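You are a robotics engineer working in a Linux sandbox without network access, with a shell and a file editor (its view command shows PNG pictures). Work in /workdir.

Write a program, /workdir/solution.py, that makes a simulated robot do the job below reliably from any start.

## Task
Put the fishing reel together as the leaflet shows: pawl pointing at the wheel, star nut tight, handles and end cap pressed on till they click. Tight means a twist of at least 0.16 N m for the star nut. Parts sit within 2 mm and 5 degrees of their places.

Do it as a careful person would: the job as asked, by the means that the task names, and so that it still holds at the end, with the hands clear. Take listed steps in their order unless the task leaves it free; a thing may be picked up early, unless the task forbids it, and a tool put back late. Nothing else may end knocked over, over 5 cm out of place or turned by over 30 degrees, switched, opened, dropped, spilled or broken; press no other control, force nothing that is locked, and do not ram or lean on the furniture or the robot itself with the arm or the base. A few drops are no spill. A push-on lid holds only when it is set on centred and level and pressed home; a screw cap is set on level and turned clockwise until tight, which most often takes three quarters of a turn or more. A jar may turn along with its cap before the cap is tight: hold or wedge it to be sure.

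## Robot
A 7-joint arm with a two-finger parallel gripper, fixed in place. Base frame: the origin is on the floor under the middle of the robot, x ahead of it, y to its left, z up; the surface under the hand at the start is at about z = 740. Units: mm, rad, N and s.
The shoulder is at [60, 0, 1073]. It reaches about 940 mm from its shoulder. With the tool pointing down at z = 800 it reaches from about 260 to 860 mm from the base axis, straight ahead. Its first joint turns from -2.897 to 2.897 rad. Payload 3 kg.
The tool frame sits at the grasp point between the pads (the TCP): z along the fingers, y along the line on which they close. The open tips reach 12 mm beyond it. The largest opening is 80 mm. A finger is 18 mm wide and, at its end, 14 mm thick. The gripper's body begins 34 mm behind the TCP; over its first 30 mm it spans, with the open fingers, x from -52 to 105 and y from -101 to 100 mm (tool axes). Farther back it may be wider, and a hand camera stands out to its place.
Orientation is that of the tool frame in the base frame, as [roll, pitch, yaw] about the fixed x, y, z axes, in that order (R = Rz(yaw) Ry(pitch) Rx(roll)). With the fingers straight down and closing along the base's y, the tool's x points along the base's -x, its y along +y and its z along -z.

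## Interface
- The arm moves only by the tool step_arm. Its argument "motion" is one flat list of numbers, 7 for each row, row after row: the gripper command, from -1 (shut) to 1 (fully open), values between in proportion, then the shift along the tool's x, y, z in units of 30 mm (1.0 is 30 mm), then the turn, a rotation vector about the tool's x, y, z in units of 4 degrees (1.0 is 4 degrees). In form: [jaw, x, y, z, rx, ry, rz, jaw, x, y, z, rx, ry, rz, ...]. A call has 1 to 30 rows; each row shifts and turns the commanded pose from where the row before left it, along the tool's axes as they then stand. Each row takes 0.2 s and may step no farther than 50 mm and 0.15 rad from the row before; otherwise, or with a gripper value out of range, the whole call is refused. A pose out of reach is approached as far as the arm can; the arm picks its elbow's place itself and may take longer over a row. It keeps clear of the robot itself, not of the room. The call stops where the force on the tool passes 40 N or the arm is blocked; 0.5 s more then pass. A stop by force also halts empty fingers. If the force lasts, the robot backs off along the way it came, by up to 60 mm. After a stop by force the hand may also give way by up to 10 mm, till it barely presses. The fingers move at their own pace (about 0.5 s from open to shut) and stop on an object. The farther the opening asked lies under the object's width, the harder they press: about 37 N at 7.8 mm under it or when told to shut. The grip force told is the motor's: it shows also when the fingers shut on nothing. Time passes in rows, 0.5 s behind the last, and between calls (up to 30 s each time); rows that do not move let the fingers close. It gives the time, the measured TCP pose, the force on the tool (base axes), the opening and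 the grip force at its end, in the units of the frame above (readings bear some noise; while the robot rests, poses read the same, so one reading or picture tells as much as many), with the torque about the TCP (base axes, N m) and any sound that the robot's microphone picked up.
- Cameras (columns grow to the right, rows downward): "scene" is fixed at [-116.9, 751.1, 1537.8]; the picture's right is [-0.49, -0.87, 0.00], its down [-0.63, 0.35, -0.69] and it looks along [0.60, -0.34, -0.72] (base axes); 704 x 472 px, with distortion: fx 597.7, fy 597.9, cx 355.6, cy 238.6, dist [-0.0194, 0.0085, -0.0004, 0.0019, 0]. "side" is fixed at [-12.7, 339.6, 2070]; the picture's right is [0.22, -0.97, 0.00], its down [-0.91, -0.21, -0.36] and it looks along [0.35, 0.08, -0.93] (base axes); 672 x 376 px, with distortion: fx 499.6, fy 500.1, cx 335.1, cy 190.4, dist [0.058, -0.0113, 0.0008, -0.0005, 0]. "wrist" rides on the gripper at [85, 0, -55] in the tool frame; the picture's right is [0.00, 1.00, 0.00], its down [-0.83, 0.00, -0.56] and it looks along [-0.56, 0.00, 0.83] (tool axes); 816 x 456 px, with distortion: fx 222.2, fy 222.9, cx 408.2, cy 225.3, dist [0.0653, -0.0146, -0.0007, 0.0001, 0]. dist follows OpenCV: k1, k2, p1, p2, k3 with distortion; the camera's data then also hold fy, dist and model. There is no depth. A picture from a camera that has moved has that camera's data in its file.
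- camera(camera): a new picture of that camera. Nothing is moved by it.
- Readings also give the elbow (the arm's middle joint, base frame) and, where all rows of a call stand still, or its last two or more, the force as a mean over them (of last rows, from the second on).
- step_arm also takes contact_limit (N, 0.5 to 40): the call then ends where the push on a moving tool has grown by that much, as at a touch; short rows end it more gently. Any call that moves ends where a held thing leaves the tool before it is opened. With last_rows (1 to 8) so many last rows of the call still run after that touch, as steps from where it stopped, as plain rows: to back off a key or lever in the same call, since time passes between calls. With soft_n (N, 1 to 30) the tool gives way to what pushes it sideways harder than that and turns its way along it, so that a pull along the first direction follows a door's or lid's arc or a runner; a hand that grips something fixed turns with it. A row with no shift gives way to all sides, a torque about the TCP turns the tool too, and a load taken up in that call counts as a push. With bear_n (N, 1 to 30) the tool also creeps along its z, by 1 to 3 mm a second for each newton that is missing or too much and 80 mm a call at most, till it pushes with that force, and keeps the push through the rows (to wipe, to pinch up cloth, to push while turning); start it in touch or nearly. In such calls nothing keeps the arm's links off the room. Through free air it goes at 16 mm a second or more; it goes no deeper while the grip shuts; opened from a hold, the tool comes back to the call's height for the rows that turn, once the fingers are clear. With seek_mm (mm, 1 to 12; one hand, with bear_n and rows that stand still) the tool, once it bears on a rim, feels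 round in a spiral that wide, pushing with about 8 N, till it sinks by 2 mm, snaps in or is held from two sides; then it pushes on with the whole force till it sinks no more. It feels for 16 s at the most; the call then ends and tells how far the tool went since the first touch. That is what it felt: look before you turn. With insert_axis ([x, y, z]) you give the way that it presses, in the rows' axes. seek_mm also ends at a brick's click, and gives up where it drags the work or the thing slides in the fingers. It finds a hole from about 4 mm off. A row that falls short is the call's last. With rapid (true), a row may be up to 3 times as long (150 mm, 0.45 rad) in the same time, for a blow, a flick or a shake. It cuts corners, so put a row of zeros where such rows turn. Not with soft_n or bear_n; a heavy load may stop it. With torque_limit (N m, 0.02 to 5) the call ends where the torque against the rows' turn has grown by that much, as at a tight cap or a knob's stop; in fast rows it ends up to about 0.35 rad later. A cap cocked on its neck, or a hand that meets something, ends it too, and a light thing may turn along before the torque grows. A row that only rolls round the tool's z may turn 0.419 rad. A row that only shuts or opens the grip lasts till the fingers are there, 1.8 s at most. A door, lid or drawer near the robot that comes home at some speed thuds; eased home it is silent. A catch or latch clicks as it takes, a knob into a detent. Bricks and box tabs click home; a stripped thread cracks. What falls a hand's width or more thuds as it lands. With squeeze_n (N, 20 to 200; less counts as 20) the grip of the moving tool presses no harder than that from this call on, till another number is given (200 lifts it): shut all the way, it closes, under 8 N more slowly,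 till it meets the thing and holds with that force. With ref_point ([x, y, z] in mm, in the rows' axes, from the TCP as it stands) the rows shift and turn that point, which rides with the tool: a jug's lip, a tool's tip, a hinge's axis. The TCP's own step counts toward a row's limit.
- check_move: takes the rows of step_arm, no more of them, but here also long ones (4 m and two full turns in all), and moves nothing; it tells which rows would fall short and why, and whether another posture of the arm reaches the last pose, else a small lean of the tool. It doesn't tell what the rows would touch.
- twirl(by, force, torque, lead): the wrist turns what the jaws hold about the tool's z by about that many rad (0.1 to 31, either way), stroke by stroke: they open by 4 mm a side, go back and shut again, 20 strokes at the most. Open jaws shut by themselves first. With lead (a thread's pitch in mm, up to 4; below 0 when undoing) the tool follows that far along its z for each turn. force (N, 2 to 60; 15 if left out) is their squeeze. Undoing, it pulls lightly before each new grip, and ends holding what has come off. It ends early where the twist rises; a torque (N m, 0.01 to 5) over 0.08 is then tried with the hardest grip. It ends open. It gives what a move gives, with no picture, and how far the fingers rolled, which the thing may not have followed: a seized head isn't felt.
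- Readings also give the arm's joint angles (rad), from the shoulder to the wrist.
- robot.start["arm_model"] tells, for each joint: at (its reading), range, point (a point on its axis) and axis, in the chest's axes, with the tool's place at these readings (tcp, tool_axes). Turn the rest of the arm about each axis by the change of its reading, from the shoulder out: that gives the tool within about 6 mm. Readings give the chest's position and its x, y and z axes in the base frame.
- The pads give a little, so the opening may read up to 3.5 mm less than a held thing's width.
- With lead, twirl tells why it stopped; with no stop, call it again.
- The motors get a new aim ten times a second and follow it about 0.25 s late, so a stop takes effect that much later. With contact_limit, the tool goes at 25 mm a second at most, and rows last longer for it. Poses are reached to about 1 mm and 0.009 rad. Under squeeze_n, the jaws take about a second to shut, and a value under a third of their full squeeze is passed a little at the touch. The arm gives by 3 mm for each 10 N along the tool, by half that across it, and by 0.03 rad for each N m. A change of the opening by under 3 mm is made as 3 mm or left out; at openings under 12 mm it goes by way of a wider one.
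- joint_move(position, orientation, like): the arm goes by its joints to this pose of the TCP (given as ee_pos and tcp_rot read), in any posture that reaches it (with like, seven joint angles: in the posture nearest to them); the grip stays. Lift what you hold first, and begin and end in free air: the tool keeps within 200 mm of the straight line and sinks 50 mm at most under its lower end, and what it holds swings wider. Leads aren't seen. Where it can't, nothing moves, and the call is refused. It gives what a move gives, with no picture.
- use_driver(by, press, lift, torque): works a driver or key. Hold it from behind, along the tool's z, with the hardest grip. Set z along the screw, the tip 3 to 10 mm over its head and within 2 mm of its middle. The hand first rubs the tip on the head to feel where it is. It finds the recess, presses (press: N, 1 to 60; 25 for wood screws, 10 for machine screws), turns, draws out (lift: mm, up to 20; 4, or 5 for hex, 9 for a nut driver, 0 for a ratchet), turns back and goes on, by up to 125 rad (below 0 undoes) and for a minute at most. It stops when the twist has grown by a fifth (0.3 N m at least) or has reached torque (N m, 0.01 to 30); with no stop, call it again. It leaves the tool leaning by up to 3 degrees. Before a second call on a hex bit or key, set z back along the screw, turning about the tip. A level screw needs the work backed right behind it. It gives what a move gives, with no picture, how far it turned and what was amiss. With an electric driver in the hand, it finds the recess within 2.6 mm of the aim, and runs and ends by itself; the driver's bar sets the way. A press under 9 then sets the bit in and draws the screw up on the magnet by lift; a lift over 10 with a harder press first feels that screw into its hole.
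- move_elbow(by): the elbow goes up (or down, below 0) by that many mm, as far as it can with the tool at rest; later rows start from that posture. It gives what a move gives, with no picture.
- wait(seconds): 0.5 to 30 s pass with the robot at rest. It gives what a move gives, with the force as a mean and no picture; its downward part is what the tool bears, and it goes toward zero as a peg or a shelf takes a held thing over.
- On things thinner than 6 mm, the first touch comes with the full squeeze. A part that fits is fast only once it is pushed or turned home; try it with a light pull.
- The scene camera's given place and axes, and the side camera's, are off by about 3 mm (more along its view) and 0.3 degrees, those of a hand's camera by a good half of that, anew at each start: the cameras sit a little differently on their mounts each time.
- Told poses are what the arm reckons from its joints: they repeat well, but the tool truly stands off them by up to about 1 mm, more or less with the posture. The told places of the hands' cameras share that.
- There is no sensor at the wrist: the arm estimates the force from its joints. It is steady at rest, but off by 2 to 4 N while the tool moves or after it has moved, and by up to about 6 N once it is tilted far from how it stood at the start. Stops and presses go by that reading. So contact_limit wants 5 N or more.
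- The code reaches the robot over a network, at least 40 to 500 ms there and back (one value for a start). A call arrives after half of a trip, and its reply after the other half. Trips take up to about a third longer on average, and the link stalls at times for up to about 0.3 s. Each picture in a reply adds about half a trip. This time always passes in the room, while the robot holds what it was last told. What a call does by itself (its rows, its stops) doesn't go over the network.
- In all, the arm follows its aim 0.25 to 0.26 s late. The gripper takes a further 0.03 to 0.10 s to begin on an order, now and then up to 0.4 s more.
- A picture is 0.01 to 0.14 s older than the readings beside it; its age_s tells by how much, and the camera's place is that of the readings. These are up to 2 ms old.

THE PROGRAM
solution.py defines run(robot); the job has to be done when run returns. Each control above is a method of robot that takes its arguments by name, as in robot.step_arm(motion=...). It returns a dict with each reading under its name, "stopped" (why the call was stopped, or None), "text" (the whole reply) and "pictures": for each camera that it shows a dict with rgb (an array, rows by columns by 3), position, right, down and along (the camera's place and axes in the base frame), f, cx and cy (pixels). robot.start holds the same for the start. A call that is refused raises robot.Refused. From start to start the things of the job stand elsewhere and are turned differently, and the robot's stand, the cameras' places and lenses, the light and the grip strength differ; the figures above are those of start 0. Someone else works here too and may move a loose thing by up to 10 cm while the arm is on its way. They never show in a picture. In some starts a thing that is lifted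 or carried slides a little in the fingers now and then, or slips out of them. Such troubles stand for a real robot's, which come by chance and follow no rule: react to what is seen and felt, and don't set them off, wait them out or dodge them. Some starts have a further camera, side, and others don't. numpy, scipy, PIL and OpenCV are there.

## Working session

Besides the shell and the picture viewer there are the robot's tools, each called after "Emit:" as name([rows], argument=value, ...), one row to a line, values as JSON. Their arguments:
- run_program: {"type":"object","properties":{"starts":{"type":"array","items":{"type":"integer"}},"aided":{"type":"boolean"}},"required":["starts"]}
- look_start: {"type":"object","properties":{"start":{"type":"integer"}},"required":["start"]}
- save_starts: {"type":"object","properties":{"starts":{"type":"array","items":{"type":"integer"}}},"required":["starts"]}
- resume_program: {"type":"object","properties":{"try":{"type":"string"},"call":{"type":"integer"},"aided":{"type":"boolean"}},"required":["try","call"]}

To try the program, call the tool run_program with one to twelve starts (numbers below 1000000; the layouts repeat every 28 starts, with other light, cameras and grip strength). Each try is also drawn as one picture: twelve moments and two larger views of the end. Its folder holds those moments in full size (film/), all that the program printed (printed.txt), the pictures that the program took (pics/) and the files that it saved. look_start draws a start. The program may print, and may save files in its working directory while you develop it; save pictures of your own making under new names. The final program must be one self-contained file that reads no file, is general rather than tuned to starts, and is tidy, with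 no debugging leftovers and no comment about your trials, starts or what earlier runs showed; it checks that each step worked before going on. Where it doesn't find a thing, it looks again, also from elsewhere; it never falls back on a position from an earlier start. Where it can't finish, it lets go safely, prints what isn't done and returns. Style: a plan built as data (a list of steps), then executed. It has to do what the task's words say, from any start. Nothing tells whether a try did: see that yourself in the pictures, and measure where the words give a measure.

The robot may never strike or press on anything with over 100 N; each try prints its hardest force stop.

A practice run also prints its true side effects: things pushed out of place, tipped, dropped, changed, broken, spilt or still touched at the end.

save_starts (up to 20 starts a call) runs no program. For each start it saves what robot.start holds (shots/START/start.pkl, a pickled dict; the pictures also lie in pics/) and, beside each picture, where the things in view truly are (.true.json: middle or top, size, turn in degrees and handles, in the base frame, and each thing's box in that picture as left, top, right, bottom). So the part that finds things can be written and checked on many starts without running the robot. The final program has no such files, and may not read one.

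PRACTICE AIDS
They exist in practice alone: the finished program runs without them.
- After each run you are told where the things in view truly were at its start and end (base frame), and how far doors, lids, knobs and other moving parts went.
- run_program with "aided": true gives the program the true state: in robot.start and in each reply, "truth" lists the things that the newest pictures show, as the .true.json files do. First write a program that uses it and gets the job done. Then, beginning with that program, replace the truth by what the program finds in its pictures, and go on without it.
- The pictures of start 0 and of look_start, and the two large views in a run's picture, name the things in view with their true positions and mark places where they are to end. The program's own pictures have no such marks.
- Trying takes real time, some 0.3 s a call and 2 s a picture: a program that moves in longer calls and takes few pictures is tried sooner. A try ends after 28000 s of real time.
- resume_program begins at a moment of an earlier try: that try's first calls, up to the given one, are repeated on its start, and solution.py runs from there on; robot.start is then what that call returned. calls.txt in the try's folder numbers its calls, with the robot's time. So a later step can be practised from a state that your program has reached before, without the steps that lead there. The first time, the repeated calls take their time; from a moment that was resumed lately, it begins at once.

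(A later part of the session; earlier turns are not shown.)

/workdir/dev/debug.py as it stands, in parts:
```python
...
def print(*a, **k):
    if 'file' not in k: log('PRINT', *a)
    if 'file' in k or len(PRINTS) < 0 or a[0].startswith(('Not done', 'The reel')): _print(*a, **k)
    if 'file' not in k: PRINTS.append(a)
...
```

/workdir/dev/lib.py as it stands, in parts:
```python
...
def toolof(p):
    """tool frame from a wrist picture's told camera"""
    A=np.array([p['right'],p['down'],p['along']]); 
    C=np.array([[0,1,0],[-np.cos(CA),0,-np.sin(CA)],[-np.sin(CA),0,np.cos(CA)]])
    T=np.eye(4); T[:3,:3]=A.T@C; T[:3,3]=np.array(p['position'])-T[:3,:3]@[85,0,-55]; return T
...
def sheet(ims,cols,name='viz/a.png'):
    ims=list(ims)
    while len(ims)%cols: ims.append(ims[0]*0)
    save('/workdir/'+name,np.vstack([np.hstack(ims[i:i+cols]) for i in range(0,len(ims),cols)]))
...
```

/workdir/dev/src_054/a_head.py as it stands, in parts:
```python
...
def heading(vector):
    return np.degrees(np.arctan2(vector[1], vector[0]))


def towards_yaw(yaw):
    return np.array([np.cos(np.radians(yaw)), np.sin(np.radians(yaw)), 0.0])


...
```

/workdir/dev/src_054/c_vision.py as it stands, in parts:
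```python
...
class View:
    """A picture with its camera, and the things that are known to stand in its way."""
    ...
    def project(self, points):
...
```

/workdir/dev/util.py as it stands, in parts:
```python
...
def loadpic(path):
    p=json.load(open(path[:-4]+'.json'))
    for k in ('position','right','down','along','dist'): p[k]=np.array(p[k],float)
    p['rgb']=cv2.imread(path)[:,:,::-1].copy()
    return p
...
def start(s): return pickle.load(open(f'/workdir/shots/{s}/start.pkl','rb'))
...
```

Emit:
run_program(starts=[191,192,193,194,195,196,197,198,199,200,201,202], aided=false)

```text
start 191: the program ran to its end; ended at 837 s after 418 calls; force stops 0; side effects: none; picture: runs/055_start191/film.png
truly, at the start (base frame, mm): toothed click wheel middle [792.0, 26.0, 745.0], turned -129.0 degrees; ball bearing middle [740.0, 190.0, 759.0], turned -90.0 degrees; wooden spool middle [698.0, -315.0, 763.0], turned -63.0 degrees; ball bearing middle [740.0, 90.0, 759.0], turned -90.0 degrees; leather drag washer middle [740.0, 140.0, 757.0], turned -90.0 degrees; black drag collar middle [571.0, -102.0, 744.0], turned 75.0 degrees; red pawl middle [604.0, 94.0, 746.0], turned 111.0 degrees; star nut middle [643.0, 194.0, 746.0], turned 24.0 degrees; brass end cap middle [561.0, -262.0, 749.0], turned -123.0 degrees; cream handle middle [499.0, -288.0, 751.0], turned 7.0 degrees; cream handle middle [556.0, -443.0, 751.0], turned 12.0 degrees
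truly, at the end (base frame, mm): toothed click wheel middle [700.0, -80.0, 785.0], turned -30.0 degrees; ball bearing middle [700.0, -80.0, 839.0], turned -90.0 degrees; wooden spool middle [700.0, -81.0, 818.0], turned -90.0 degrees; ball bearing middle [700.0, -80.0, 794.0], turned -120.0 degrees; leather drag washer middle [700.0, -79.0, 845.0], turned -91.0 degrees; black drag collar middle [700.0, -79.0, 851.0], turned 59.0 degrees; red pawl middle [701.0, -114.0, 782.0], turned -91.0 degrees; star nut middle [700.0, -80.0, 863.0], turned 0.0 degrees; brass end cap middle [700.0, -80.0, 880.0], turned -118.0 degrees; cream handle middle [700.0, -135.0, 840.0], turned -99.0 degrees; cream handle middle [700.0, -27.0, 840.0], turned 145.0 degrees
The reel is put together.

start 192: the program ran to its end; ended at 775 s after 431 calls; force stops 0; side effects: none; picture: runs/055_start192/film.png
truly, at the start (base frame, mm): toothed click wheel middle [530.0, -358.0, 745.0], turned -96.0 degrees; ball bearing middle [658.0, -318.0, 759.0], turned -135.0 degrees; wooden spool middle [298.0, -682.0, 763.0], turned -9.0 degrees; ball bearing middle [587.0, -389.0, 759.0], turned -135.0 degrees; leather drag washer middle [631.0, -366.0, 757.0], turned -138.0 degrees; black drag collar middle [284.0, -325.0, 744.0], turned -141.0 degrees; red pawl middle [400.0, -317.0, 746.0], turned 118.0 degrees; star nut middle [520.0, -198.0, 746.0], turned -71.0 degrees; brass end cap middle [203.0, -364.0, 749.0], turned 126.0 degrees; cream handle middle [153.0, -448.0, 751.0], turned 96.0 degrees; cream handle middle [110.0, -581.0, 751.0], turned -11.0 degrees
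truly, at the end (base frame, mm): toothed click wheel middle [438.0, -481.0, 785.0], turned -106.0 degrees; ball bearing middle [439.0, -481.0, 839.0], turned -146.0 degrees; wooden spool middle [438.0, -481.0, 818.0], turned 45.0 degrees; ball bearing middle [439.0, -481.0, 794.0], turned -64.0 degrees; leather drag washer middle [439.0, -481.0, 845.0], turned -146.0 degrees; black drag collar middle [439.0, -481.0, 851.0], turned -145.0 degrees; red pawl middle [414.0, -505.0, 782.0], turned -134.0 degrees; star nut middle [438.0, -481.0, 862.0], turned -50.0 degrees; brass end cap middle [438.0, -481.0, 880.0], turned 136.0 degrees; cream handle middle [477.0, -443.0, 840.0], turned 80.0 degrees; cream handle middle [400.0, -519.0, 840.0], turned 159.0 degrees
bearing on the spindle: the bearing slipped out of the fingers
star nut on the spindle: the star nut slipped out of the fingers
The reel is put together.

start 193: the program ran to its end; ended at 802 s after 396 calls; force stops 0; side effects: none; picture: runs/055_start193/film.png
truly, at the start (base frame, mm): toothed click wheel middle [611.0, 124.0, 745.0], turned -95.0 degrees; ball bearing middle [690.0, 240.0, 759.0], turned -90.0 degrees; wooden spool middle [698.0, -227.0, 763.0], turned -175.0 degrees; ball bearing middle [690.0, 140.0, 759.0], turned -90.0 degrees; leather drag washer middle [690.0, 190.0, 757.0], turned -90.0 degrees; black drag collar middle [650.0, 341.0, 744.0], turned 88.0 degrees; red pawl middle [490.0, -15.0, 746.0], turned -68.0 degrees; star nut middle [369.0, 224.0, 746.0], turned -47.0 degrees; brass end cap middle [476.0, -138.0, 749.0], turned 139.0 degrees; cream handle middle [403.0, -134.0, 751.0], turned -40.0 degrees; cream handle middle [427.0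, -275.0, 751.0], turned -170.0 degrees
truly, at the end (base frame, mm): toothed click wheel middle [650.0, -30.0, 785.0], turned -109.0 degrees; ball bearing middle [650.0, -30.0, 839.0], turned -120.0 degrees; wooden spool middle [650.0, -31.0, 818.0], turned -90.0 degrees; ball bearing middle [650.0, -30.0, 794.0], turned -120.0 degrees; leather drag washer middle [650.0, -30.0, 845.0], turned -106.0 degrees; black drag collar middle [650.0, -30.0, 851.0], turned 73.0 degrees; red pawl middle [650.0, -65.0, 782.0], turned -88.0 degrees; star nut middle [650.0, -30.0, 863.0], turned -60.0 degrees; brass end cap middle [650.0, -30.0, 880.0], turned 144.0 degrees; cream handle middle [650.0, 23.0, 840.0], turned 126.0 degrees; cream handle middle [650.0, -85.0, 840.0], turned -122.0 degrees
The reel is put together.

start 194: the program ran to its end; ended at 725 s after 434 calls; force stops 0; side effects: none; picture: runs/055_start194/film.png
truly, at the start (base frame, mm): toothed click wheel middle [465.0, 531.0, 745.0], turned -79.0 degrees; ball bearing middle [424.0, 693.0, 759.0], turned -45.0 degrees; wooden spool middle [816.0, 270.0, 763.0], turned -15.0 degrees; ball bearing middle [495.0, 622.0, 759.0], turned -45.0 degrees; leather drag washer middle [462.0, 669.0, 756.0], turned -46.0 degrees; black drag collar middle [396.0, 477.0, 744.0], turned -149.0 degrees; red pawl middle [245.0, 520.0, 746.0], turned -137.0 degrees; star nut middle [339.0, 564.0, 746.0], turned -14.0 degrees; brass end cap middle [608.0, 267.0, 749.0], turned -26.0 degrees; cream handle middle [667.0, 340.0, 751.0], turned 132.0 degrees; cream handle middle [597.0, 129.0, 751.0], turned 138.0 degrees
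truly, at the end (base frame, mm): toothed click wheel middle [586.0, 474.0, 785.0], turned -158.0 degrees; ball bearing middle [587.0, 474.0, 838.0], turned -96.0 degrees; wooden spool middle [588.0, 473.0, 817.0], turned -43.0 degrees; ball bearing middle [587.0, 474.0, 794.0], turned -68.0 degrees; leather drag washer middle [587.0, 473.0, 844.0], turned -124.0 degrees; black drag collar middle [587.0, 474.0, 851.0], turned -154.0 degrees; red pawl middle [612.0, 450.0, 782.0], turned -47.0 degrees; star nut middle [587.0, 474.0, 863.0], turned -20.0 degrees; brass end cap middle [587.0, 474.0, 880.0], turned -26.0 degrees; cream handle middle [548.0, 511.0, 840.0], turned 176.0 degrees; cream handle middle [627.0, 436.0, 840.0], turned -44.0 degrees
handle on the right pin: the part has swung round between the fingers
The reel is put together.

start 195: the program ran to its end; ended at 747 s after 386 calls; force stops 0; side effects: none; picture: runs/055_start195/film.png
truly, at the start (base frame, mm): toothed click wheel middle [645.0, 200.0, 745.0], turned 18.0 degrees; ball bearing middle [740.0, 240.0, 759.0], turned -90.0 degrees; wooden spool middle [747.0, -220.0, 763.0], turned 58.0 degrees; ball bearing middle [740.0, 140.0, 759.0], turned -90.0 degrees; leather drag washer middle [740.0, 190.0, 757.0], turned -90.0 degrees; black drag collar middle [437.0, 178.0, 744.0], turned 38.0 degrees; red pawl middle [506.0, 68.0, 746.0], turned 111.0 degrees; star nut middle [646.0, 119.0, 746.0], turned 0.0 degrees; brass end cap middle [574.0, -88.0, 749.0], turned -52.0 degrees; cream handle middle [561.0, -232.0, 751.0], turned 12.0 degrees; cream handle middle [493.0, -254.0, 751.0], turned -177.0 degrees
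truly, at the end (base frame, mm): toothed click wheel middle [700.0, -30.0, 785.0], turned -13.0 degrees; ball bearing middle [700.0, -30.0, 839.0], turned -122.0 degrees; wooden spool middle [700.0, -31.0, 818.0], turned 87.0 degrees; ball bearing middle [701.0, -30.0, 794.0], turned -90.0 degrees; leather drag washer middle [700.0, -29.0, 845.0], turned -107.0 degrees; black drag collar middle [700.0, -29.0, 851.0], turned 23.0 degrees; red pawl middle [700.0, -65.0, 782.0], turned -88.0 degrees; star nut middle [700.0, -30.0, 863.0], turned 50.0 degrees; brass end cap middle [700.0, -30.0, 880.0], turned -57.0 degrees; cream handle middle [703.0, 23.0, 840.0], turned 141.0 degrees; cream handle middle [698.0, -85.0, 840.0], turned -124.0 degrees
The reel is put together.

start 196: the program ran to its end; ended at 762 s after 371 calls; force stops 0; side effects: none; picture: runs/055_start196/film.png
truly, at the start (base frame, mm): toothed click wheel middle [344.0, 559.0, 745.0], turned 113.0 degrees; ball bearing middle [354.0, 764.0, 759.0], turned -45.0 degrees; wooden spool middle [682.0, 403.0, 763.0], turned -46.0 degrees; ball bearing middle [424.0, 693.0, 759.0], turned -45.0 degrees; leather drag washer middle [393.0, 733.0, 757.0], turned -39.0 degrees; black drag collar middle [328.0, 401.0, 744.0], turned -135.0 degrees; red pawl middle [312.0, 633.0, 746.0], turned -130.0 degrees; star nut middle [196.0, 414.0, 746.0], turned 111.0 degrees; brass end cap middle [496.0, 296.0, 749.0], turned -105.0 degrees; cream handle middle [615.0, 274.0, 751.0], turned 30.0 degrees; cream handle middle [453.0, 210.0, 751.0], turned 105.0 degrees
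truly, at the end (base frame, mm): toothed click wheel middle [516.0, 544.0, 785.0], turned 118.0 degrees; ball bearing middle [516.0, 545.0, 839.0], turned -54.0 degrees; wooden spool middle [517.0, 545.0, 818.0], turned -46.0 degrees; ball bearing middle [516.0, 545.0, 794.0], turned -54.0 degrees; leather drag washer middle [516.0, 545.0, 845.0], turned -51.0 degrees; black drag collar middle [516.0, 545.0, 851.0], turned -130.0 degrees; red pawl middle [541.0, 520.0, 782.0], turned -45.0 degrees; star nut middle [516.0, 544.0, 863.0], turned 110.0 degrees; brass end cap middle [516.0, 544.0, 880.0], turned -95.0 degrees; cream handle middle [554.0, 506.0, 840.0], turned -83.0 degrees; cream handle middle [479.0, 583.0, 840.0], turned 170.0 degrees
The reel is put together.

start 197: the program ran to its end; ended at 846 s after 399 calls; force stops 0; side effects: none; picture: runs/055_start197/film.png
truly, at the start (base frame, mm): toothed click wheel middle [569.0, 392.0, 745.0], turned -112.0 degrees; ball bearing middle [690.0, 490.0, 759.0], turned -90.0 degrees; wooden spool middle [725.0, -114.0, 763.0], turned 103.0 degrees; ball bearing middle [690.0, 390.0, 759.0], turned -90.0 degrees; leather drag washer middle [706.0, 441.0, 757.0], turned -90.0 degrees; black drag collar middle [482.0, 523.0, 744.0], turned 165.0 degrees; red pawl middle [498.0, 398.0, 746.0], turned -152.0 degrees; star nut middle [575.0, 467.0, 746.0], turned -7.0 degrees; brass end cap middle [555.0, 48.0, 749.0], turned 21.0 degrees; cream handle middle [474.0, 4.0, 751.0], turned 88.0 degrees; cream handle middle [422.0, 36.0, 751.0], turned -161.0 degrees
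truly, at the end (base frame, mm): toothed click wheel middle [650.0, 220.0, 785.0], turned -139.0 degrees; ball bearing middle [650.0, 220.0, 839.0], turned -98.0 degrees; wooden spool middle [650.0, 220.0, 818.0], turned 91.0 degrees; ball bearing middle [650.0, 220.0, 794.0], turned -98.0 degrees; leather drag washer middle [650.0, 221.0, 845.0], turned -99.0 degrees; black drag collar middle [650.0, 221.0, 851.0], turned 156.0 degrees; red pawl middle [650.0, 185.0, 782.0], turned -90.0 degrees; star nut middle [650.0, 220.0, 863.0], turned -40.0 degrees; brass end cap middle [650.0, 220.0, 880.0], turned 30.0 degrees; cream handle middle [649.0, 274.0, 840.0], turned 130.0 degrees; cream handle middle [651.0, 166.0, 840.0], turned -144.0 degrees
spool on the spindle: the spool slipped out of the fingers
The reel is put together.

start 198: the program ran to its end; ended at 812 s after 428 calls; force stops 3, the hardest at 203 N; side effects: none; picture: runs/055_start198/film.png
truly, at the start (base frame, mm): toothed click wheel middle [421.0, 534.0, 745.0], turned 89.0 degrees; ball bearing middle [424.0, 693.0, 759.0], turned -45.0 degrees; wooden spool middle [774.0, 266.0, 763.0], turned 158.0 degrees; ball bearing middle [495.0, 622.0, 759.0], turned -45.0 degrees; leather drag washer middle [459.0, 665.0, 756.0], turned -54.0 degrees; black drag collar middle [346.0, 466.0, 744.0], turned -167.0 degrees; red pawl middle [517.0, 362.0, 746.0], turned 91.0 degrees; star nut middle [296.0, 533.0, 746.0], turned -22.0 degrees; brass end cap middle [415.0, 398.0, 749.0], turned -11.0 degrees; cream handle middle [460.0, 260.0, 751.0], turned 120.0 degrees; cream handle middle [559.0, 146.0, 751.0], turned 87.0 degrees
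truly, at the end (base frame, mm): toothed click wheel middle [587.0, 474.0, 785.0], turned 69.0 degrees; ball bearing middle [587.0, 474.0, 794.0], turned -69.0 degrees; wooden spool middle [587.0, 473.0, 818.0], turned 135.0 degrees; ball bearing middle [587.0, 474.0, 839.0], turned -77.0 degrees; leather drag washer middle [586.0, 474.0, 845.0], turned 63.0 degrees; black drag collar middle [587.0, 474.0, 851.0], turned -172.0 degrees; red pawl middle [612.0, 450.0, 782.0], turned -46.0 degrees; star nut middle [587.0, 474.0, 863.0], turned -20.0 degrees; brass end cap middle [587.0, 474.0, 880.0], turned -17.0 degrees; cream handle middle [549.0, 512.0, 840.0], turned 137.0 degrees; cream handle middle [625.0, 435.0, 840.0], turned -80.0 degrees
washer on the spindle: the arm was stopped on its way
washer on the spindle: the washer slipped out of the fingers
The reel is put together.

start 199: the program ran to its end; ended at 822 s after 391 calls; force stops 0; side effects: none; picture: runs/055_start199/film.png
truly, at the start (base frame, mm): toothed click wheel middle [566.0, 31.0, 745.0], turned 7.0 degrees; ball bearing middle [740.0, 240.0, 759.0], turned -90.0 degrees; wooden spool middle [756.0, -323.0, 763.0], turned 166.0 degrees; ball bearing middle [740.0, 140.0, 759.0], turned -90.0 degrees; leather drag washer middle [746.0, 195.0, 757.0], turned -101.0 degrees; black drag collar middle [562.0, 130.0, 744.0], turned -153.0 degrees; red pawl middle [500.0, 43.0, 746.0], turned 41.0 degrees; star nut middle [361.0, 62.0, 746.0], turned 89.0 degrees; brass end cap middle [434.0, -184.0, 749.0], turned 21.0 degrees; cream handle middle [521.0, -292.0, 751.0], turned -142.0 degrees; cream handle middle [611.0, -357.0, 751.0], turned 102.0 degrees
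truly, at the end (base frame, mm): toothed click wheel middle [700.0, -30.0, 785.0], turned -8.0 degrees; ball bearing middle [700.0, -30.0, 839.0], turned -121.0 degrees; wooden spool middle [700.0, -31.0, 817.0], turned -91.0 degrees; ball bearing middle [700.0, -30.0, 794.0], turned -110.0 degrees; leather drag washer middle [700.0, -29.0, 845.0], turned 171.0 degrees; black drag collar middle [700.0, -30.0, 851.0], turned -169.0 degrees; red pawl middle [700.0, -64.0, 782.0], turned -92.0 degrees; star nut middle [700.0, -30.0, 863.0], turned 60.0 degrees; brass end cap middle [700.0, -30.0, 880.0], turned 26.0 degrees; cream handle middle [699.0, -85.0, 840.0], turned -122.0 degrees; cream handle middle [701.0, 23.0, 840.0], turned 118.0 degrees
The reel is put together.

start 200: the program ran to its end; ended at 739 s after 414 calls; force stops 0; side effects: none; picture: runs/055_start200/film.png
truly, at the start (base frame, mm): toothed click wheel middle [340.0, 649.0, 745.0], turned -111.0 degrees; ball bearing middle [354.0, 764.0, 759.0], turned -45.0 degrees; wooden spool middle [697.0, 450.0, 763.0], turned -59.0 degrees; ball bearing middle [424.0, 693.0, 759.0], turned -45.0 degrees; leather drag washer middle [397.0, 734.0, 757.0], turned -41.0 degrees; black drag collar middle [342.0, 471.0, 744.0], turned 96.0 degrees; red pawl middle [278.0, 437.0, 746.0], turned 71.0 degrees; star nut middle [253.0, 808.0, 746.0], turned 146.0 degrees; brass end cap middle [566.0, 338.0, 749.0], turned 167.0 degrees; cream handle middle [482.0, 247.0, 751.0], turned 77.0 degrees; cream handle middle [614.0, 366.0, 751.0], turned 128.0 degrees
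truly, at the end (base frame, mm): toothed click wheel middle [516.0, 545.0, 785.0], turned -118.0 degrees; ball bearing middle [516.0, 545.0, 839.0], turned -54.0 degrees; wooden spool middle [517.0, 544.0, 818.0], turned -45.0 degrees; ball bearing middle [516.0, 545.0, 794.0], turned -52.0 degrees; leather drag washer middle [516.0, 544.0, 845.0], turned -51.0 degrees; black drag collar middle [516.0, 545.0, 851.0], turned 102.0 degrees; red pawl middle [541.0, 520.0, 782.0], turned -46.0 degrees; star nut middle [516.0, 544.0, 862.0], turned 110.0 degrees; brass end cap middle [516.0, 544.0, 880.0], turned 176.0 degrees; cream handle middle [555.0, 506.0, 840.0], turned -100.0 degrees; cream handle middle [479.0, 583.0, 840.0], turned 172.0 degrees
click wheel on the spindle: the fingers did not close on the click wheel
The reel is put together.

start 201: the program ran to its end; ended at 735 s after 420 calls; force stops 0; side effects: none; picture: runs/055_start201/film.png
truly, at the start (base frame, mm): toothed click wheel middle [712.0, 249.0, 745.0], turned -58.0 degrees; ball bearing middle [790.0, 390.0, 759.0], turned -90.0 degrees; wooden spool middle [783.0, -123.0, 763.0], turned -175.0 degrees; ball bearing middle [790.0, 290.0, 759.0], turned -90.0 degrees; leather drag washer middle [790.0, 340.0, 757.0], turned -90.0 degrees; black drag collar middle [610.0, 175.0, 744.0], turned 147.0 degrees; red pawl middle [577.0, 258.0, 746.0], turned -164.0 degrees; star nut middle [617.0, 316.0, 746.0], turned -18.0 degrees; brass end cap middle [583.0, -6.0, 749.0], turned 164.0 degrees; cream handle middle [627.0, -19.0, 751.0], turned -106.0 degrees; cream handle middle [479.0, -52.0, 751.0], turned -136.0 degrees
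truly, at the end (base frame, mm): toothed click wheel middle [750.0, 120.0, 785.0], turned -119.0 degrees; ball bearing middle [750.0, 121.0, 839.0], turned -108.0 degrees; wooden spool middle [750.0, 120.0, 818.0], turned -89.0 degrees; ball bearing middle [750.0, 120.0, 794.0], turned -94.0 degrees; leather drag washer middle [750.0, 121.0, 845.0], turned -100.0 degrees; black drag collar middle [750.0, 120.0, 851.0], turned 139.0 degrees; red pawl middle [749.0, 85.0, 782.0], turned -89.0 degrees; star nut middle [750.0, 120.0, 863.0], turned -49.0 degrees; brass end cap middle [750.0, 120.0, 880.0], turned 174.0 degrees; cream handle middle [750.0, 174.0, 840.0], turned 146.0 degrees; cream handle middle [751.0, 66.0, 840.0], turned -124.0 degrees
The reel is put together.

start 202: the program ran to its end; ended at 760 s after 406 calls; force stops 0; side effects: none; picture: runs/055_start202/film.png
truly, at the start (base frame, mm): toothed click wheel middle [420.0, 573.0, 745.0], turned 75.0 degrees; ball bearing middle [424.0, 693.0, 759.0], turned -45.0 degrees; wooden spool middle [725.0, 328.0, 763.0], turned 126.0 degrees; ball bearing middle [495.0, 622.0, 759.0], turned -45.0 degrees; leather drag washer middle [473.0, 663.0, 757.0], turned -43.0 degrees; black drag collar middle [341.0, 625.0, 744.0], turned 9.0 degrees; red pawl middle [432.0, 289.0, 746.0], turned -110.0 degrees; star nut middle [291.0, 416.0, 746.0], turned 5.0 degrees; brass end cap middle [507.0, 359.0, 749.0], turned 166.0 degrees; cream handle middle [553.0, 188.0, 751.0], turned -106.0 degrees; cream handle middle [615.0, 211.0, 751.0], turned 96.0 degrees
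truly, at the end (base frame, mm): toothed click wheel middle [587.0, 474.0, 785.0], turned 55.0 degrees; ball bearing middle [587.0, 474.0, 839.0], turned -73.0 degrees; wooden spool middle [587.0, 474.0, 818.0], turned 133.0 degrees; ball bearing middle [587.0, 474.0, 794.0], turned -75.0 degrees; leather drag washer middle [587.0, 474.0, 845.0], turned -141.0 degrees; black drag collar middle [587.0, 474.0, 851.0], turned -15.0 degrees; red pawl middle [612.0, 449.0, 782.0], turned -42.0 degrees; star nut middle [587.0, 474.0, 862.0], turned -20.0 degrees; brass end cap middle [587.0, 474.0, 880.0], turned 162.0 degrees; cream handle middle [551.0, 513.0, 840.0], turned 173.0 degrees; cream handle middle [624.0, 434.0, 840.0], turned -81.0 degrees
click wheel on the spindle: the click wheel slipped out of the fingers
The reel is put together.
```

```bash
cd /workdir && cat dev/off.py; ls runs/055_start198 runs/055_start198/film; grep -n -i "stop\|force" runs/055_start198/calls.txt | head -20 | cut -c1-250; head -5 runs/055_start198/calls.txt | cut -c1-250
```

```text
from lib import *
class PicArm(Arm):
    """an arm that stands where a saved picture was taken"""
    def __init__(s): s.shoulder=np.array([60,0,1073.]); s.load=None; s.opening=80; s.snapped=False
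    def at(s,f,width=80):
        s.pic=loadpic(f); T=toolof(s.pic); yaw=heading(T[:3,1])-90; j7=np.radians(wrap(heading(T[:3,3])-yaw+45)-45)
        s.reading={'ee_pos':T[:3,3],'tcp_rot':Rotation.from_matrix(T[:3,:3]).as_euler('xyz'),'gripper_width':width,'joint angles':[0]*6+[j7]}; s.opening=width
    def picture(s): return s.pic
    def can_follow(s,poses): return True
def offjob(run):
    F=sorted(glob.glob(f'/workdir/runs/{run}/pics/*_wrist.png'))
    j=Job.__new__(Job); j.arm=PicArm(); j.bench=Bench(); j.eye=Eye(j.arm,j.bench); j.planner=Planner(j.arm,j.bench); j.F=F
    def look(i,w=80):
        j.arm.at(F[i],w); v=j.eye.look(); v.p=j.arm.pic; return v
    j.lookat=look
    j.arm.at(F[1]); j.eye.calibrate()
    return j
def offsurvey(run):
    j=offjob(run); V=[j.lookat(i) for i in (3,4,5)]; mid=700*towards_yaw(heading(toolof(V[1].p)[:3,3])); j.eye.find_fixtures(V,mid); j.V=V; j.mid=mid
    return j
def built(j,n):
    b=j.bench
    for st in PLAN[:n]:
        b.mount(st,Thing(st.part.shape,frame(b.seat(st),b.base.yaw+(st.facing or 0)))); b.seated(st)
runs/055_start198:
calls.txt
film
film.png
pics
printed.txt
solution.py

runs/055_start198/film:
00_0s.png
01_22s.png
02_60s.png
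03_105s.png
04_130s.png
05_164s.png
06_210s.png
07_266s.png
08_334s.png
09_465s.png
10_675s.png
11_812s.png
1 0.9 s step_arm
2 1.1 s camera
3 1.4 s check_move
4 3.7 s step_arm
5 4.0 s camera
```

View /workdir/runs/055_start198/film.png

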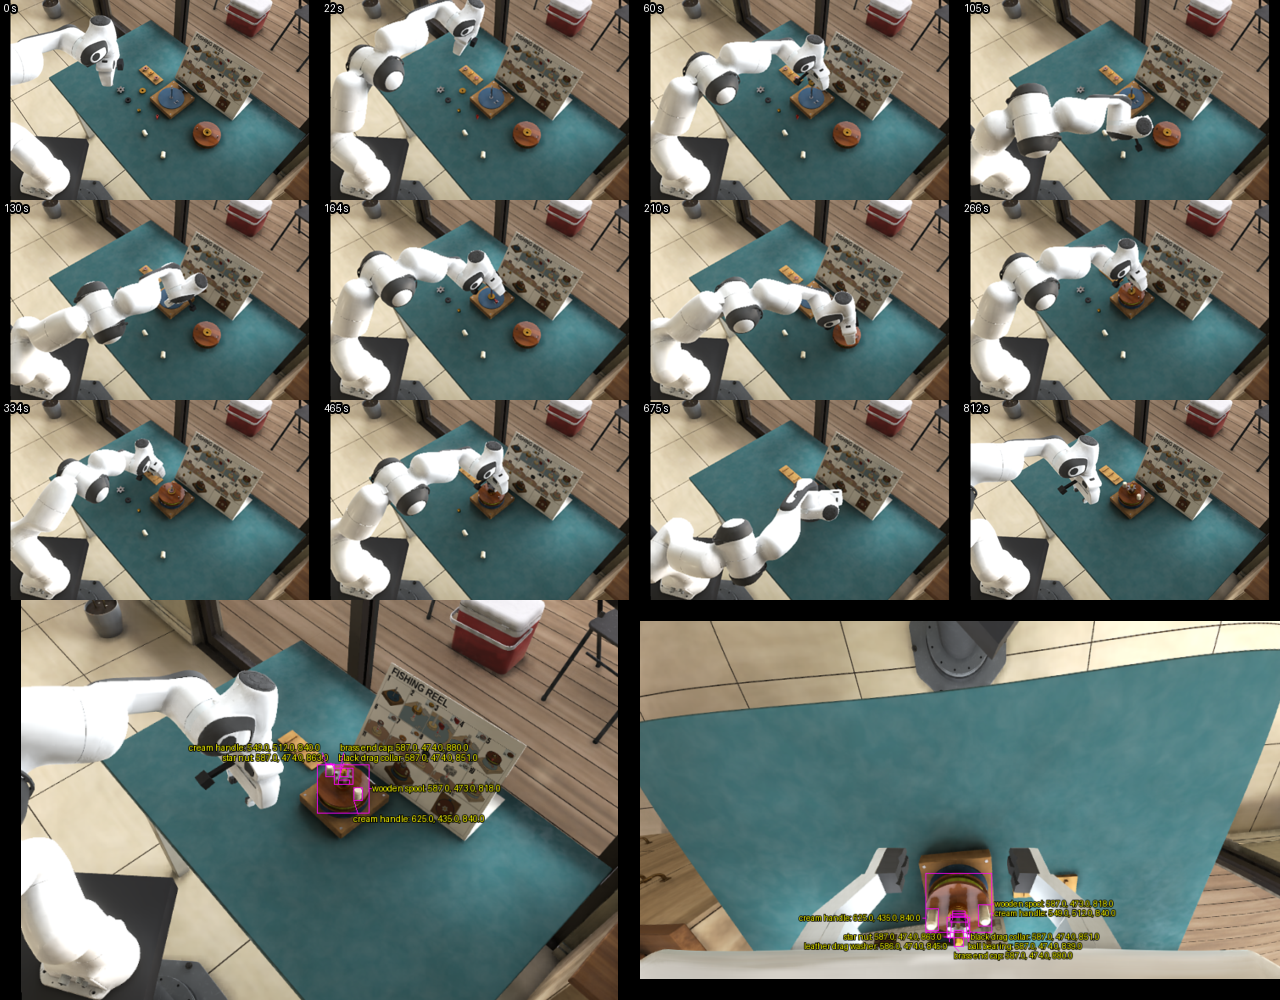

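```bash
cd /workdir && export OMP_NUM_THREADS=1 && awk '$2>290 && $2<420' runs/055_start198/calls.txt | tr '\n' ';' | sed 's/ s / /g; s/step_arm/st/g; s/check_move/ck/g'; echo; cat dev/resume.py; python3 - <<'E'
import sys; sys.path.insert(0,'/workdir/dev')
exec(open('/workdir/dev/lib.py').read())
F=sorted(glob.glob('/workdir/runs/055_start198/pics/*_wrist.png'))
cam=[l.split() for l in open('/workdir/runs/055_start198/calls.txt') if 'camera' in l]
for i in range(28,42):
    p=loadpic(F[i]); T=toolof(p); yaw=heading(T[:3,1])-90; print(i,cam[i-1][:2],T[:3,3],round(yaw),round(heading([-T[2,2],T[:3,2]@towards_yaw(yaw)])))
E
```

```text
175 291.8 st;176 292.7 st;177 293.7 st;178 294.6 st;179 295.5 st;180 296.4 st;181 297.3 st;182 298.2 st;183 299.2 st;184 300.1 st;185 301.6 st;186 302.2 ck;187 305.7 st;188 305.9 camera;189 307.1 ck;190 311.1 st;191 311.3 camera;192 312.7 ck;193 316.6 st;194 317.8 st;195 319.5 st;196 320.6 st;197 326.3 st;198 327.2 st;199 328.8 st;200 329.5 ck;201 330.7 st;202 331.4 ck;203 332.5 st;204 333.6 st;205 333.9 ck;206 337.3 st;207 337.4 camera;208 337.9 ck;209 341.9 st;210 342.1 camera;211 342.5 ck;212 345.2 st;213 345.4 camera;214 345.8 ck;215 348.5 st;216 348.7 camera;217 349.1 ck;218 353.0 st;219 353.2 camera;220 353.6 ck;221 358.3 st;222 358.5 camera;223 369.8 ck;224 375.0 st;225 375.2 camera;226 376.2 ck;227 378.1 st;228 379.2 st;229 380.9 st;230 381.8 st;231 383.9 st;232 385.4 st;233 386.8 st;234 388.1 st;235 388.4 ck;236 392.8 st;237 393.0 camera;238 394.4 st;239 395.3 st;240 396.2 st;241 397.1 st;242 398.0 st;243 398.9 st;244 402.1 st;245 405.6 st;246 405.8 camera;247 406.9 st;248 408.0 st;249 408.2 camera;250 409.1 ck;251 412.3 st;252 412.5 camera;253 413.2 ck;254 415.1 st;255 416.2 st;256 417.9 st;257 419.5 st;
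# usage: resume.py RUN PIC|sN experiment.py  -> writes solution.py with the job's state embedded; prints the call to resume at
import sys,glob,pickle,base64,subprocess,zlib
run,at,exp=sys.argv[1:4]
R=pickle.load(open(glob.glob(f'/workdir/runs/{run}')[0]+'/rec.pkl','rb'))
r=[r for r in R if (r['tag']=='step' and r['step']==int(at[1:]) if at[0]=='s' else r['tag']=='look' and r['pic']==int(at))][0]
r=dict(r); r.pop('truth')
src=''.join(open(f).read() for f in sorted(glob.glob('/workdir/src/*.py')))+open('/workdir/dev/debug.py').read()
src+=f'''
import base64,zlib
STATE=pickle.loads(zlib.decompress(base64.b64decode({base64.b64encode(zlib.compress(pickle.dumps(r)))!r})))
def restore(robot):
    r=STATE; KN={{k.name:k for k in PARTS}}; st=dict(r['reading']); st.update(robot.start); st.setdefault('arm_model',dict(point=[[60,0,0]])); st.setdefault('chest position',[0,0,1073]); robot.start=st
    j=Job(robot); j.arm.reading=dict(st); st['joint angles']=[0.506, -0.342, 0.012, 2.32, 0.005, 1.162, 0.515]; b=j.bench; j.arm.opening=r['opening']; j.arm.load=r['load'] and Thing(KN[r['load'][0]].shape,r['load'][1])
    b.base,b.rack,b.leaflet=(Thing(k.shape,r[n]) for k,n in ((BASE,'base'),(RACK,'rack'),(LEAFLET,'leaflet')))
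    b.table_outline=r['outline']; b.loose={{KN[n]:[Thing(KN[n].shape,p) for p in v] for n,v in r['loose'].items()}}; b.mounted={{PLAN[i]:p for i,p in r['mounted'].items()}}
    j.eye.shift,j.eye.table_tone=r['shift'],r['tone']; STEP[0]=r['step']; b.home=[PLAN[i] for i in r.get('home',range(r['step'] or 0))]; b.fallen={{KN[n] for n in r.get('fallen',[])}}; j.eye.base_fits=r.get('fits',3)
    for k,v in r.get('extra',{{}}).items(): setattr(*(lambda o,a:(getattr(j,o),a))(*k.split('.')),v)
    return j
def _run(robot): experiment(restore(robot))
def tr(name):
    SPY.camera(camera='wrist'); return [(t['centre'],t['yaw'],t['tilt']) for t in SPY.truth if t['name'].endswith(name)]
'''+open(exp).read()
open('/workdir/solution.py','w').write(src); print('call',r['call'])
28 ['168', '282.0'] [586.83 474.25 886.39] 40 8
29 ['171', '284.5'] [587.   474.06 921.35] 40 8
30 ['188', '305.9'] [457.63 665.28 815.81] 45 0
31 ['191', '311.3'] [454.38 667.51 822.23] -224 -4
32 ['207', '337.4'] [586.02 474.09 926.41] 60 0
33 ['210', '342.1'] [ 452.85  120.93 1028.89] 15 -15
34 ['213', '345.4'] [ 364.72  295.48 1030.47] 39 -15
35 ['216', '348.7'] [ 212.31  417.79 1030.79] 63 -15
36 ['219', '353.2'] [ 434.69  598.07 1028.95] -21 -15
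37 ['222', '358.5'] [ 675.69  300.77 1029.39] -261 -15
38 ['225', '375.2'] [445.07 678.93 816.66] -225 4
39 ['237', '393.0'] [586.19 474.35 915.28] 40 4
40 ['246', '405.8'] [586.95 474.   854.35] 40 3
41 ['249', '408.2'] [587.15 472.88 887.24] 40 3
```

```bash
cd /workdir && cp solution.py dev/solution_055.py && cat > solution.py <<'E'
def run(robot):
    print(robot.start['text'])
    for c in ('wrist','scene'): r=robot.camera(camera=c)
    print([(t['name'],t['centre'],t['tilt']) for t in r.get('truth',[]) if 'washer' in t['name']])
E
```

```text
(no output)
```

Emit:
resume_program(try="runs/055_start198", call=197, aided=true)

```text
start 198: the program ran to its end; ended at 327 s after 2 calls; force stops 0; side effects: rl washer is still touched; picture: runs/056_start198/film.png
truly, at the start (base frame, mm): toothed click wheel middle [421.0, 534.0, 745.0], turned 89.0 degrees; ball bearing middle [424.0, 693.0, 759.0], turned -45.0 degrees; wooden spool middle [774.0, 266.0, 763.0], turned 158.0 degrees; ball bearing middle [495.0, 622.0, 759.0], turned -45.0 degrees; leather drag washer middle [459.0, 665.0, 756.0], turned -54.0 degrees; black drag collar middle [346.0, 466.0, 744.0], turned -167.0 degrees; red pawl middle [517.0, 362.0, 746.0], turned 91.0 degrees; star nut middle [296.0, 533.0, 746.0], turned -22.0 degrees; brass end cap middle [415.0, 398.0, 749.0], turned -11.0 degrees; cream handle middle [460.0, 260.0, 751.0], turned 120.0 degrees; cream handle middle [559.0, 146.0, 751.0], turned 87.0 degrees
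truly, at the end (base frame, mm): toothed click wheel middle [587.0, 474.0, 785.0], turned 69.0 degrees; ball bearing middle [587.0, 474.0, 794.0], turned -69.0 degrees; wooden spool middle [587.0, 474.0, 818.0], turned 136.0 degrees; ball bearing middle [587.0, 474.0, 838.0], turned -78.0 degrees; leather drag washer middle [461.0, 667.0, 763.0], turned -107.0 degrees; black drag collar middle [346.0, 466.0, 744.0], turned -167.0 degrees; red pawl middle [612.0, 450.0, 782.0], turned -46.0 degrees; star nut middle [296.0, 533.0, 746.0], turned -22.0 degrees; brass end cap middle [415.0, 398.0, 749.0], turned -11.0 degrees; cream handle middle [460.0, 260.0, 751.0], turned 120.0 degrees; cream handle middle [559.0, 146.0, 751.0], turned 87.0 degrees; reel leaflet middle [823.0, 577.0, 873.0], turned -42.0 degrees
clock: 326.3
ee_pos: [462.7, 662.6, 762.4]
tcp_rot: [-3.136, 0.239, -2.103]
contact_force: [7.0, -2.7, -1.8]
mean force: [5.99, -2.45, -1.49]
wrist_torque: [-0.3, -0.28, -0.39]
gripper_width: 16.8
grip_force: 17.7
joint angles: [0.913, 1.049, 0.143, 1.326, -0.222, 0.539, 0.108]
elbow: [243.1, 256.2, 1158.8]
joints allow a turn about the tool's z of: [2.443, -4.014]
chest position: [0.3, -0.1, 1073.0]
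chest axes: [[1.0, 0.0, -0.0002], [0.0, 1.0, 0.0001], [0.0002, -0.0001, 1.0]]
[('leather drag washer', [461.0, 667.0, 763.0], 85)]
```

Emit:
resume_program(try="runs/055_start198", call=199, aided=true)

```text
start 198: the program ran to its end; ended at 330 s after 2 calls; force stops 1, the hardest at 40 N; side effects: rl washer is still touched; picture: runs/057_start198/film.png
truly, at the start (base frame, mm): toothed click wheel middle [421.0, 534.0, 745.0], turned 89.0 degrees; ball bearing middle [424.0, 693.0, 759.0], turned -45.0 degrees; wooden spool middle [774.0, 266.0, 763.0], turned 158.0 degrees; ball bearing middle [495.0, 622.0, 759.0], turned -45.0 degrees; leather drag washer middle [459.0, 665.0, 756.0], turned -54.0 degrees; black drag collar middle [346.0, 466.0, 744.0], turned -167.0 degrees; red pawl middle [517.0, 362.0, 746.0], turned 91.0 degrees; star nut middle [296.0, 533.0, 746.0], turned -22.0 degrees; brass end cap middle [415.0, 398.0, 749.0], turned -11.0 degrees; cream handle middle [460.0, 260.0, 751.0], turned 120.0 degrees; cream handle middle [559.0, 146.0, 751.0], turned 87.0 degrees
truly, at the end (base frame, mm): wooden spool middle [587.0, 474.0, 818.0], turned 136.0 degrees; ball bearing middle [587.0, 474.0, 838.0], turned -78.0 degrees; leather drag washer middle [461.0, 667.0, 763.0], turned -99.0 degrees; black drag collar middle [346.0, 466.0, 744.0], turned -167.0 degrees; star nut middle [296.0, 533.0, 746.0], turned -22.0 degrees; brass end cap middle [415.0, 398.0, 749.0], turned -11.0 degrees; cream handle middle [460.0, 260.0, 751.0], turned 120.0 degrees; cream handle middle [559.0, 146.0, 751.0], turned 87.0 degrees; reel leaflet middle [823.0, 577.0, 873.0], turned -42.0 degrees
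clock: 328.8
ee_pos: [462.8, 662.5, 763.0]
tcp_rot: [-3.142, 0.232, -2.143]
contact_force: [3.1, 6.3, -4.3]
wrist_torque: [-0.24, -0.14, -0.64]
gripper_width: 15.6
grip_force: 36.3
joint angles: [0.922, 1.049, 0.133, 1.321, -0.211, 0.552, 0.145]
elbow: [241.9, 256.9, 1160.1]
joints allow a turn about the tool's z of: [2.443, -4.189]
chest position: [0.1, 0.1, 1073.0]
chest axes: [[1.0, 0.0001, -0.0001], [-0.0001, 1.0, -0.0001], [0.0001, 0.0001, 1.0]]
stops so far: 1, the hardest at 40 N
stopped in row 3: the force on the tool passed its limit at 40 N (the readings are from after the stop); the commanded pose is now the measured one
[('leather drag washer', [461.0, 667.0, 763.0], 83)]
```

Emit:
resume_program(try="runs/055_start198", call=201, aided=true)

```text
start 198: the program ran to its end; ended at 331 s after 2 calls; force stops 2, the hardest at 49 N; side effects: rl washer is still touched; picture: runs/058_start198/film.png
truly, at the start (base frame, mm): toothed click wheel middle [421.0, 534.0, 745.0], turned 89.0 degrees; ball bearing middle [424.0, 693.0, 759.0], turned -45.0 degrees; wooden spool middle [774.0, 266.0, 763.0], turned 158.0 degrees; ball bearing middle [495.0, 622.0, 759.0], turned -45.0 degrees; leather drag washer middle [459.0, 665.0, 756.0], turned -54.0 degrees; black drag collar middle [346.0, 466.0, 744.0], turned -167.0 degrees; red pawl middle [517.0, 362.0, 746.0], turned 91.0 degrees; star nut middle [296.0, 533.0, 746.0], turned -22.0 degrees; brass end cap middle [415.0, 398.0, 749.0], turned -11.0 degrees; cream handle middle [460.0, 260.0, 751.0], turned 120.0 degrees; cream handle middle [559.0, 146.0, 751.0], turned 87.0 degrees
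truly, at the end (base frame, mm): wooden spool middle [587.0, 474.0, 818.0], turned 136.0 degrees; ball bearing middle [587.0, 474.0, 838.0], turned -78.0 degrees; leather drag washer middle [461.0, 666.0, 764.0], turned -97.0 degrees; black drag collar middle [346.0, 466.0, 744.0], turned -167.0 degrees; star nut middle [296.0, 533.0, 746.0], turned -22.0 degrees; brass end cap middle [415.0, 398.0, 749.0], turned -11.0 degrees; cream handle middle [460.0, 260.0, 751.0], turned 120.0 degrees; cream handle middle [559.0, 146.0, 751.0], turned 87.0 degrees; reel leaflet middle [823.0, 577.0, 873.0], turned -42.0 degrees
clock: 330.7
ee_pos: [462.6, 662.3, 763.9]
tcp_rot: [3.14, 0.227, -2.168]
contact_force: [3.5, 5.9, -4.8]
wrist_torque: [-0.15, -0.03, -0.59]
gripper_width: 15.0
grip_force: 36.3
joint angles: [0.927, 1.047, 0.127, 1.318, -0.208, 0.56, 0.168]
elbow: [240.9, 257.9, 1160.1]
joints allow a turn about the tool's z of: [2.269, -4.189]
chest position: [0.2, 0.2, 1073.0]
chest axes: [[1.0, 0.0, -0.0001], [0.0, 1.0, -0.0002], [0.0001, 0.0002, 1.0]]
stops so far: 2, the hardest at 49 N
stopped in row 2: the force on the tool passed its limit at 49 N (the readings are from after the stop); the commanded pose is now the measured one
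[('leather drag washer', [461.0, 666.0, 764.0], 83)]
```

Emit:
resume_program(try="runs/055_start198", call=203, aided=true)

```text
start 198: the program ran to its end; ended at 333 s after 2 calls; force stops 3, the hardest at 203 N; side effects: rl washer is still touched; picture: runs/059_start198/film.png
truly, at the start (base frame, mm): toothed click wheel middle [421.0, 534.0, 745.0], turned 89.0 degrees; ball bearing middle [424.0, 693.0, 759.0], turned -45.0 degrees; wooden spool middle [774.0, 266.0, 763.0], turned 158.0 degrees; ball bearing middle [495.0, 622.0, 759.0], turned -45.0 degrees; leather drag washer middle [459.0, 665.0, 756.0], turned -54.0 degrees; black drag collar middle [346.0, 466.0, 744.0], turned -167.0 degrees; red pawl middle [517.0, 362.0, 746.0], turned 91.0 degrees; star nut middle [296.0, 533.0, 746.0], turned -22.0 degrees; brass end cap middle [415.0, 398.0, 749.0], turned -11.0 degrees; cream handle middle [460.0, 260.0, 751.0], turned 120.0 degrees; cream handle middle [559.0, 146.0, 751.0], turned 87.0 degrees
truly, at the end (base frame, mm): wooden spool middle [587.0, 474.0, 818.0], turned 136.0 degrees; ball bearing middle [587.0, 474.0, 838.0], turned -78.0 degrees; leather drag washer middle [464.0, 665.0, 771.0], turned -123.0 degrees; black drag collar middle [346.0, 466.0, 744.0], turned -167.0 degrees; star nut middle [296.0, 533.0, 746.0], turned -22.0 degrees; brass end cap middle [415.0, 398.0, 749.0], turned -11.0 degrees; cream handle middle [460.0, 260.0, 751.0], turned 120.0 degrees; cream handle middle [559.0, 146.0, 751.0], turned 87.0 degrees; reel leaflet middle [823.0, 577.0, 873.0], turned -42.0 degrees
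clock: 332.5
ee_pos: [461.6, 661.4, 772.1]
tcp_rot: [3.136, 0.222, -2.171]
contact_force: [0.2, -0.8, -1.1]
wrist_torque: [0.04, -0.06, 0.06]
gripper_width: 3.9
grip_force: 36.3
joint angles: [0.922, 1.03, 0.133, 1.328, -0.202, 0.574, 0.166]
elbow: [239.9, 255.9, 1166.1]
joints allow a turn about the tool's z of: [2.269, -4.189]
chest position: [-0.1, -0.2, 1073.0]
chest axes: [[1.0, 0.0, 0.0002], [0.0, 1.0, 0.0002], [-0.0002, -0.0002, 1.0]]
stops so far: 3, the hardest at 203 N
stopped in row 2: the force on the tool passed its limit at 203 N (the readings are from after the stop); the commanded pose is now the measured one
[('leather drag washer', [464.0, 665.0, 771.0], 90)]
```

```bash
cd /workdir && export OMP_NUM_THREADS=1 && cp dev/solution_055.py solution.py && ls runs/056_start198/pics; python3 - <<'E'
exec(open('/workdir/dev/lib.py').read())
def crop(f,spot,h):
    p=loadpic(f); v=View(p); c=v.project(np.array(spot,float)[None])[0]; k=400/(2*h)
    M=np.array([[-k,0,200+k*c[0]],[0,-k,200+k*c[1]]]); return cv2.warpAffine(p['rgb'],M,(400,400),flags=cv2.INTER_CUBIC)
F=sorted(glob.glob('/workdir/runs/055_start198/pics/*_wrist.png'))
S=(460,666,757)
ims=[crop(F[30],S,70),crop(F[31],S,70),crop(sorted(glob.glob('/workdir/runs/056_start198/pics/*_wrist.png'))[-1],S,110),crop(sorted(glob.glob('/workdir/runs/058_start198/pics/*_wrist.png'))[-1],S,110),crop(sorted(glob.glob('/workdir/runs/059_start198/pics/*_wrist.png'))[-1],S,110),crop(F[38],(445,679,757),70)]
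sheet(ims,3)
E
```

```text
232_wrist.json
232_wrist.png
233_scene.json
233_scene.png
```

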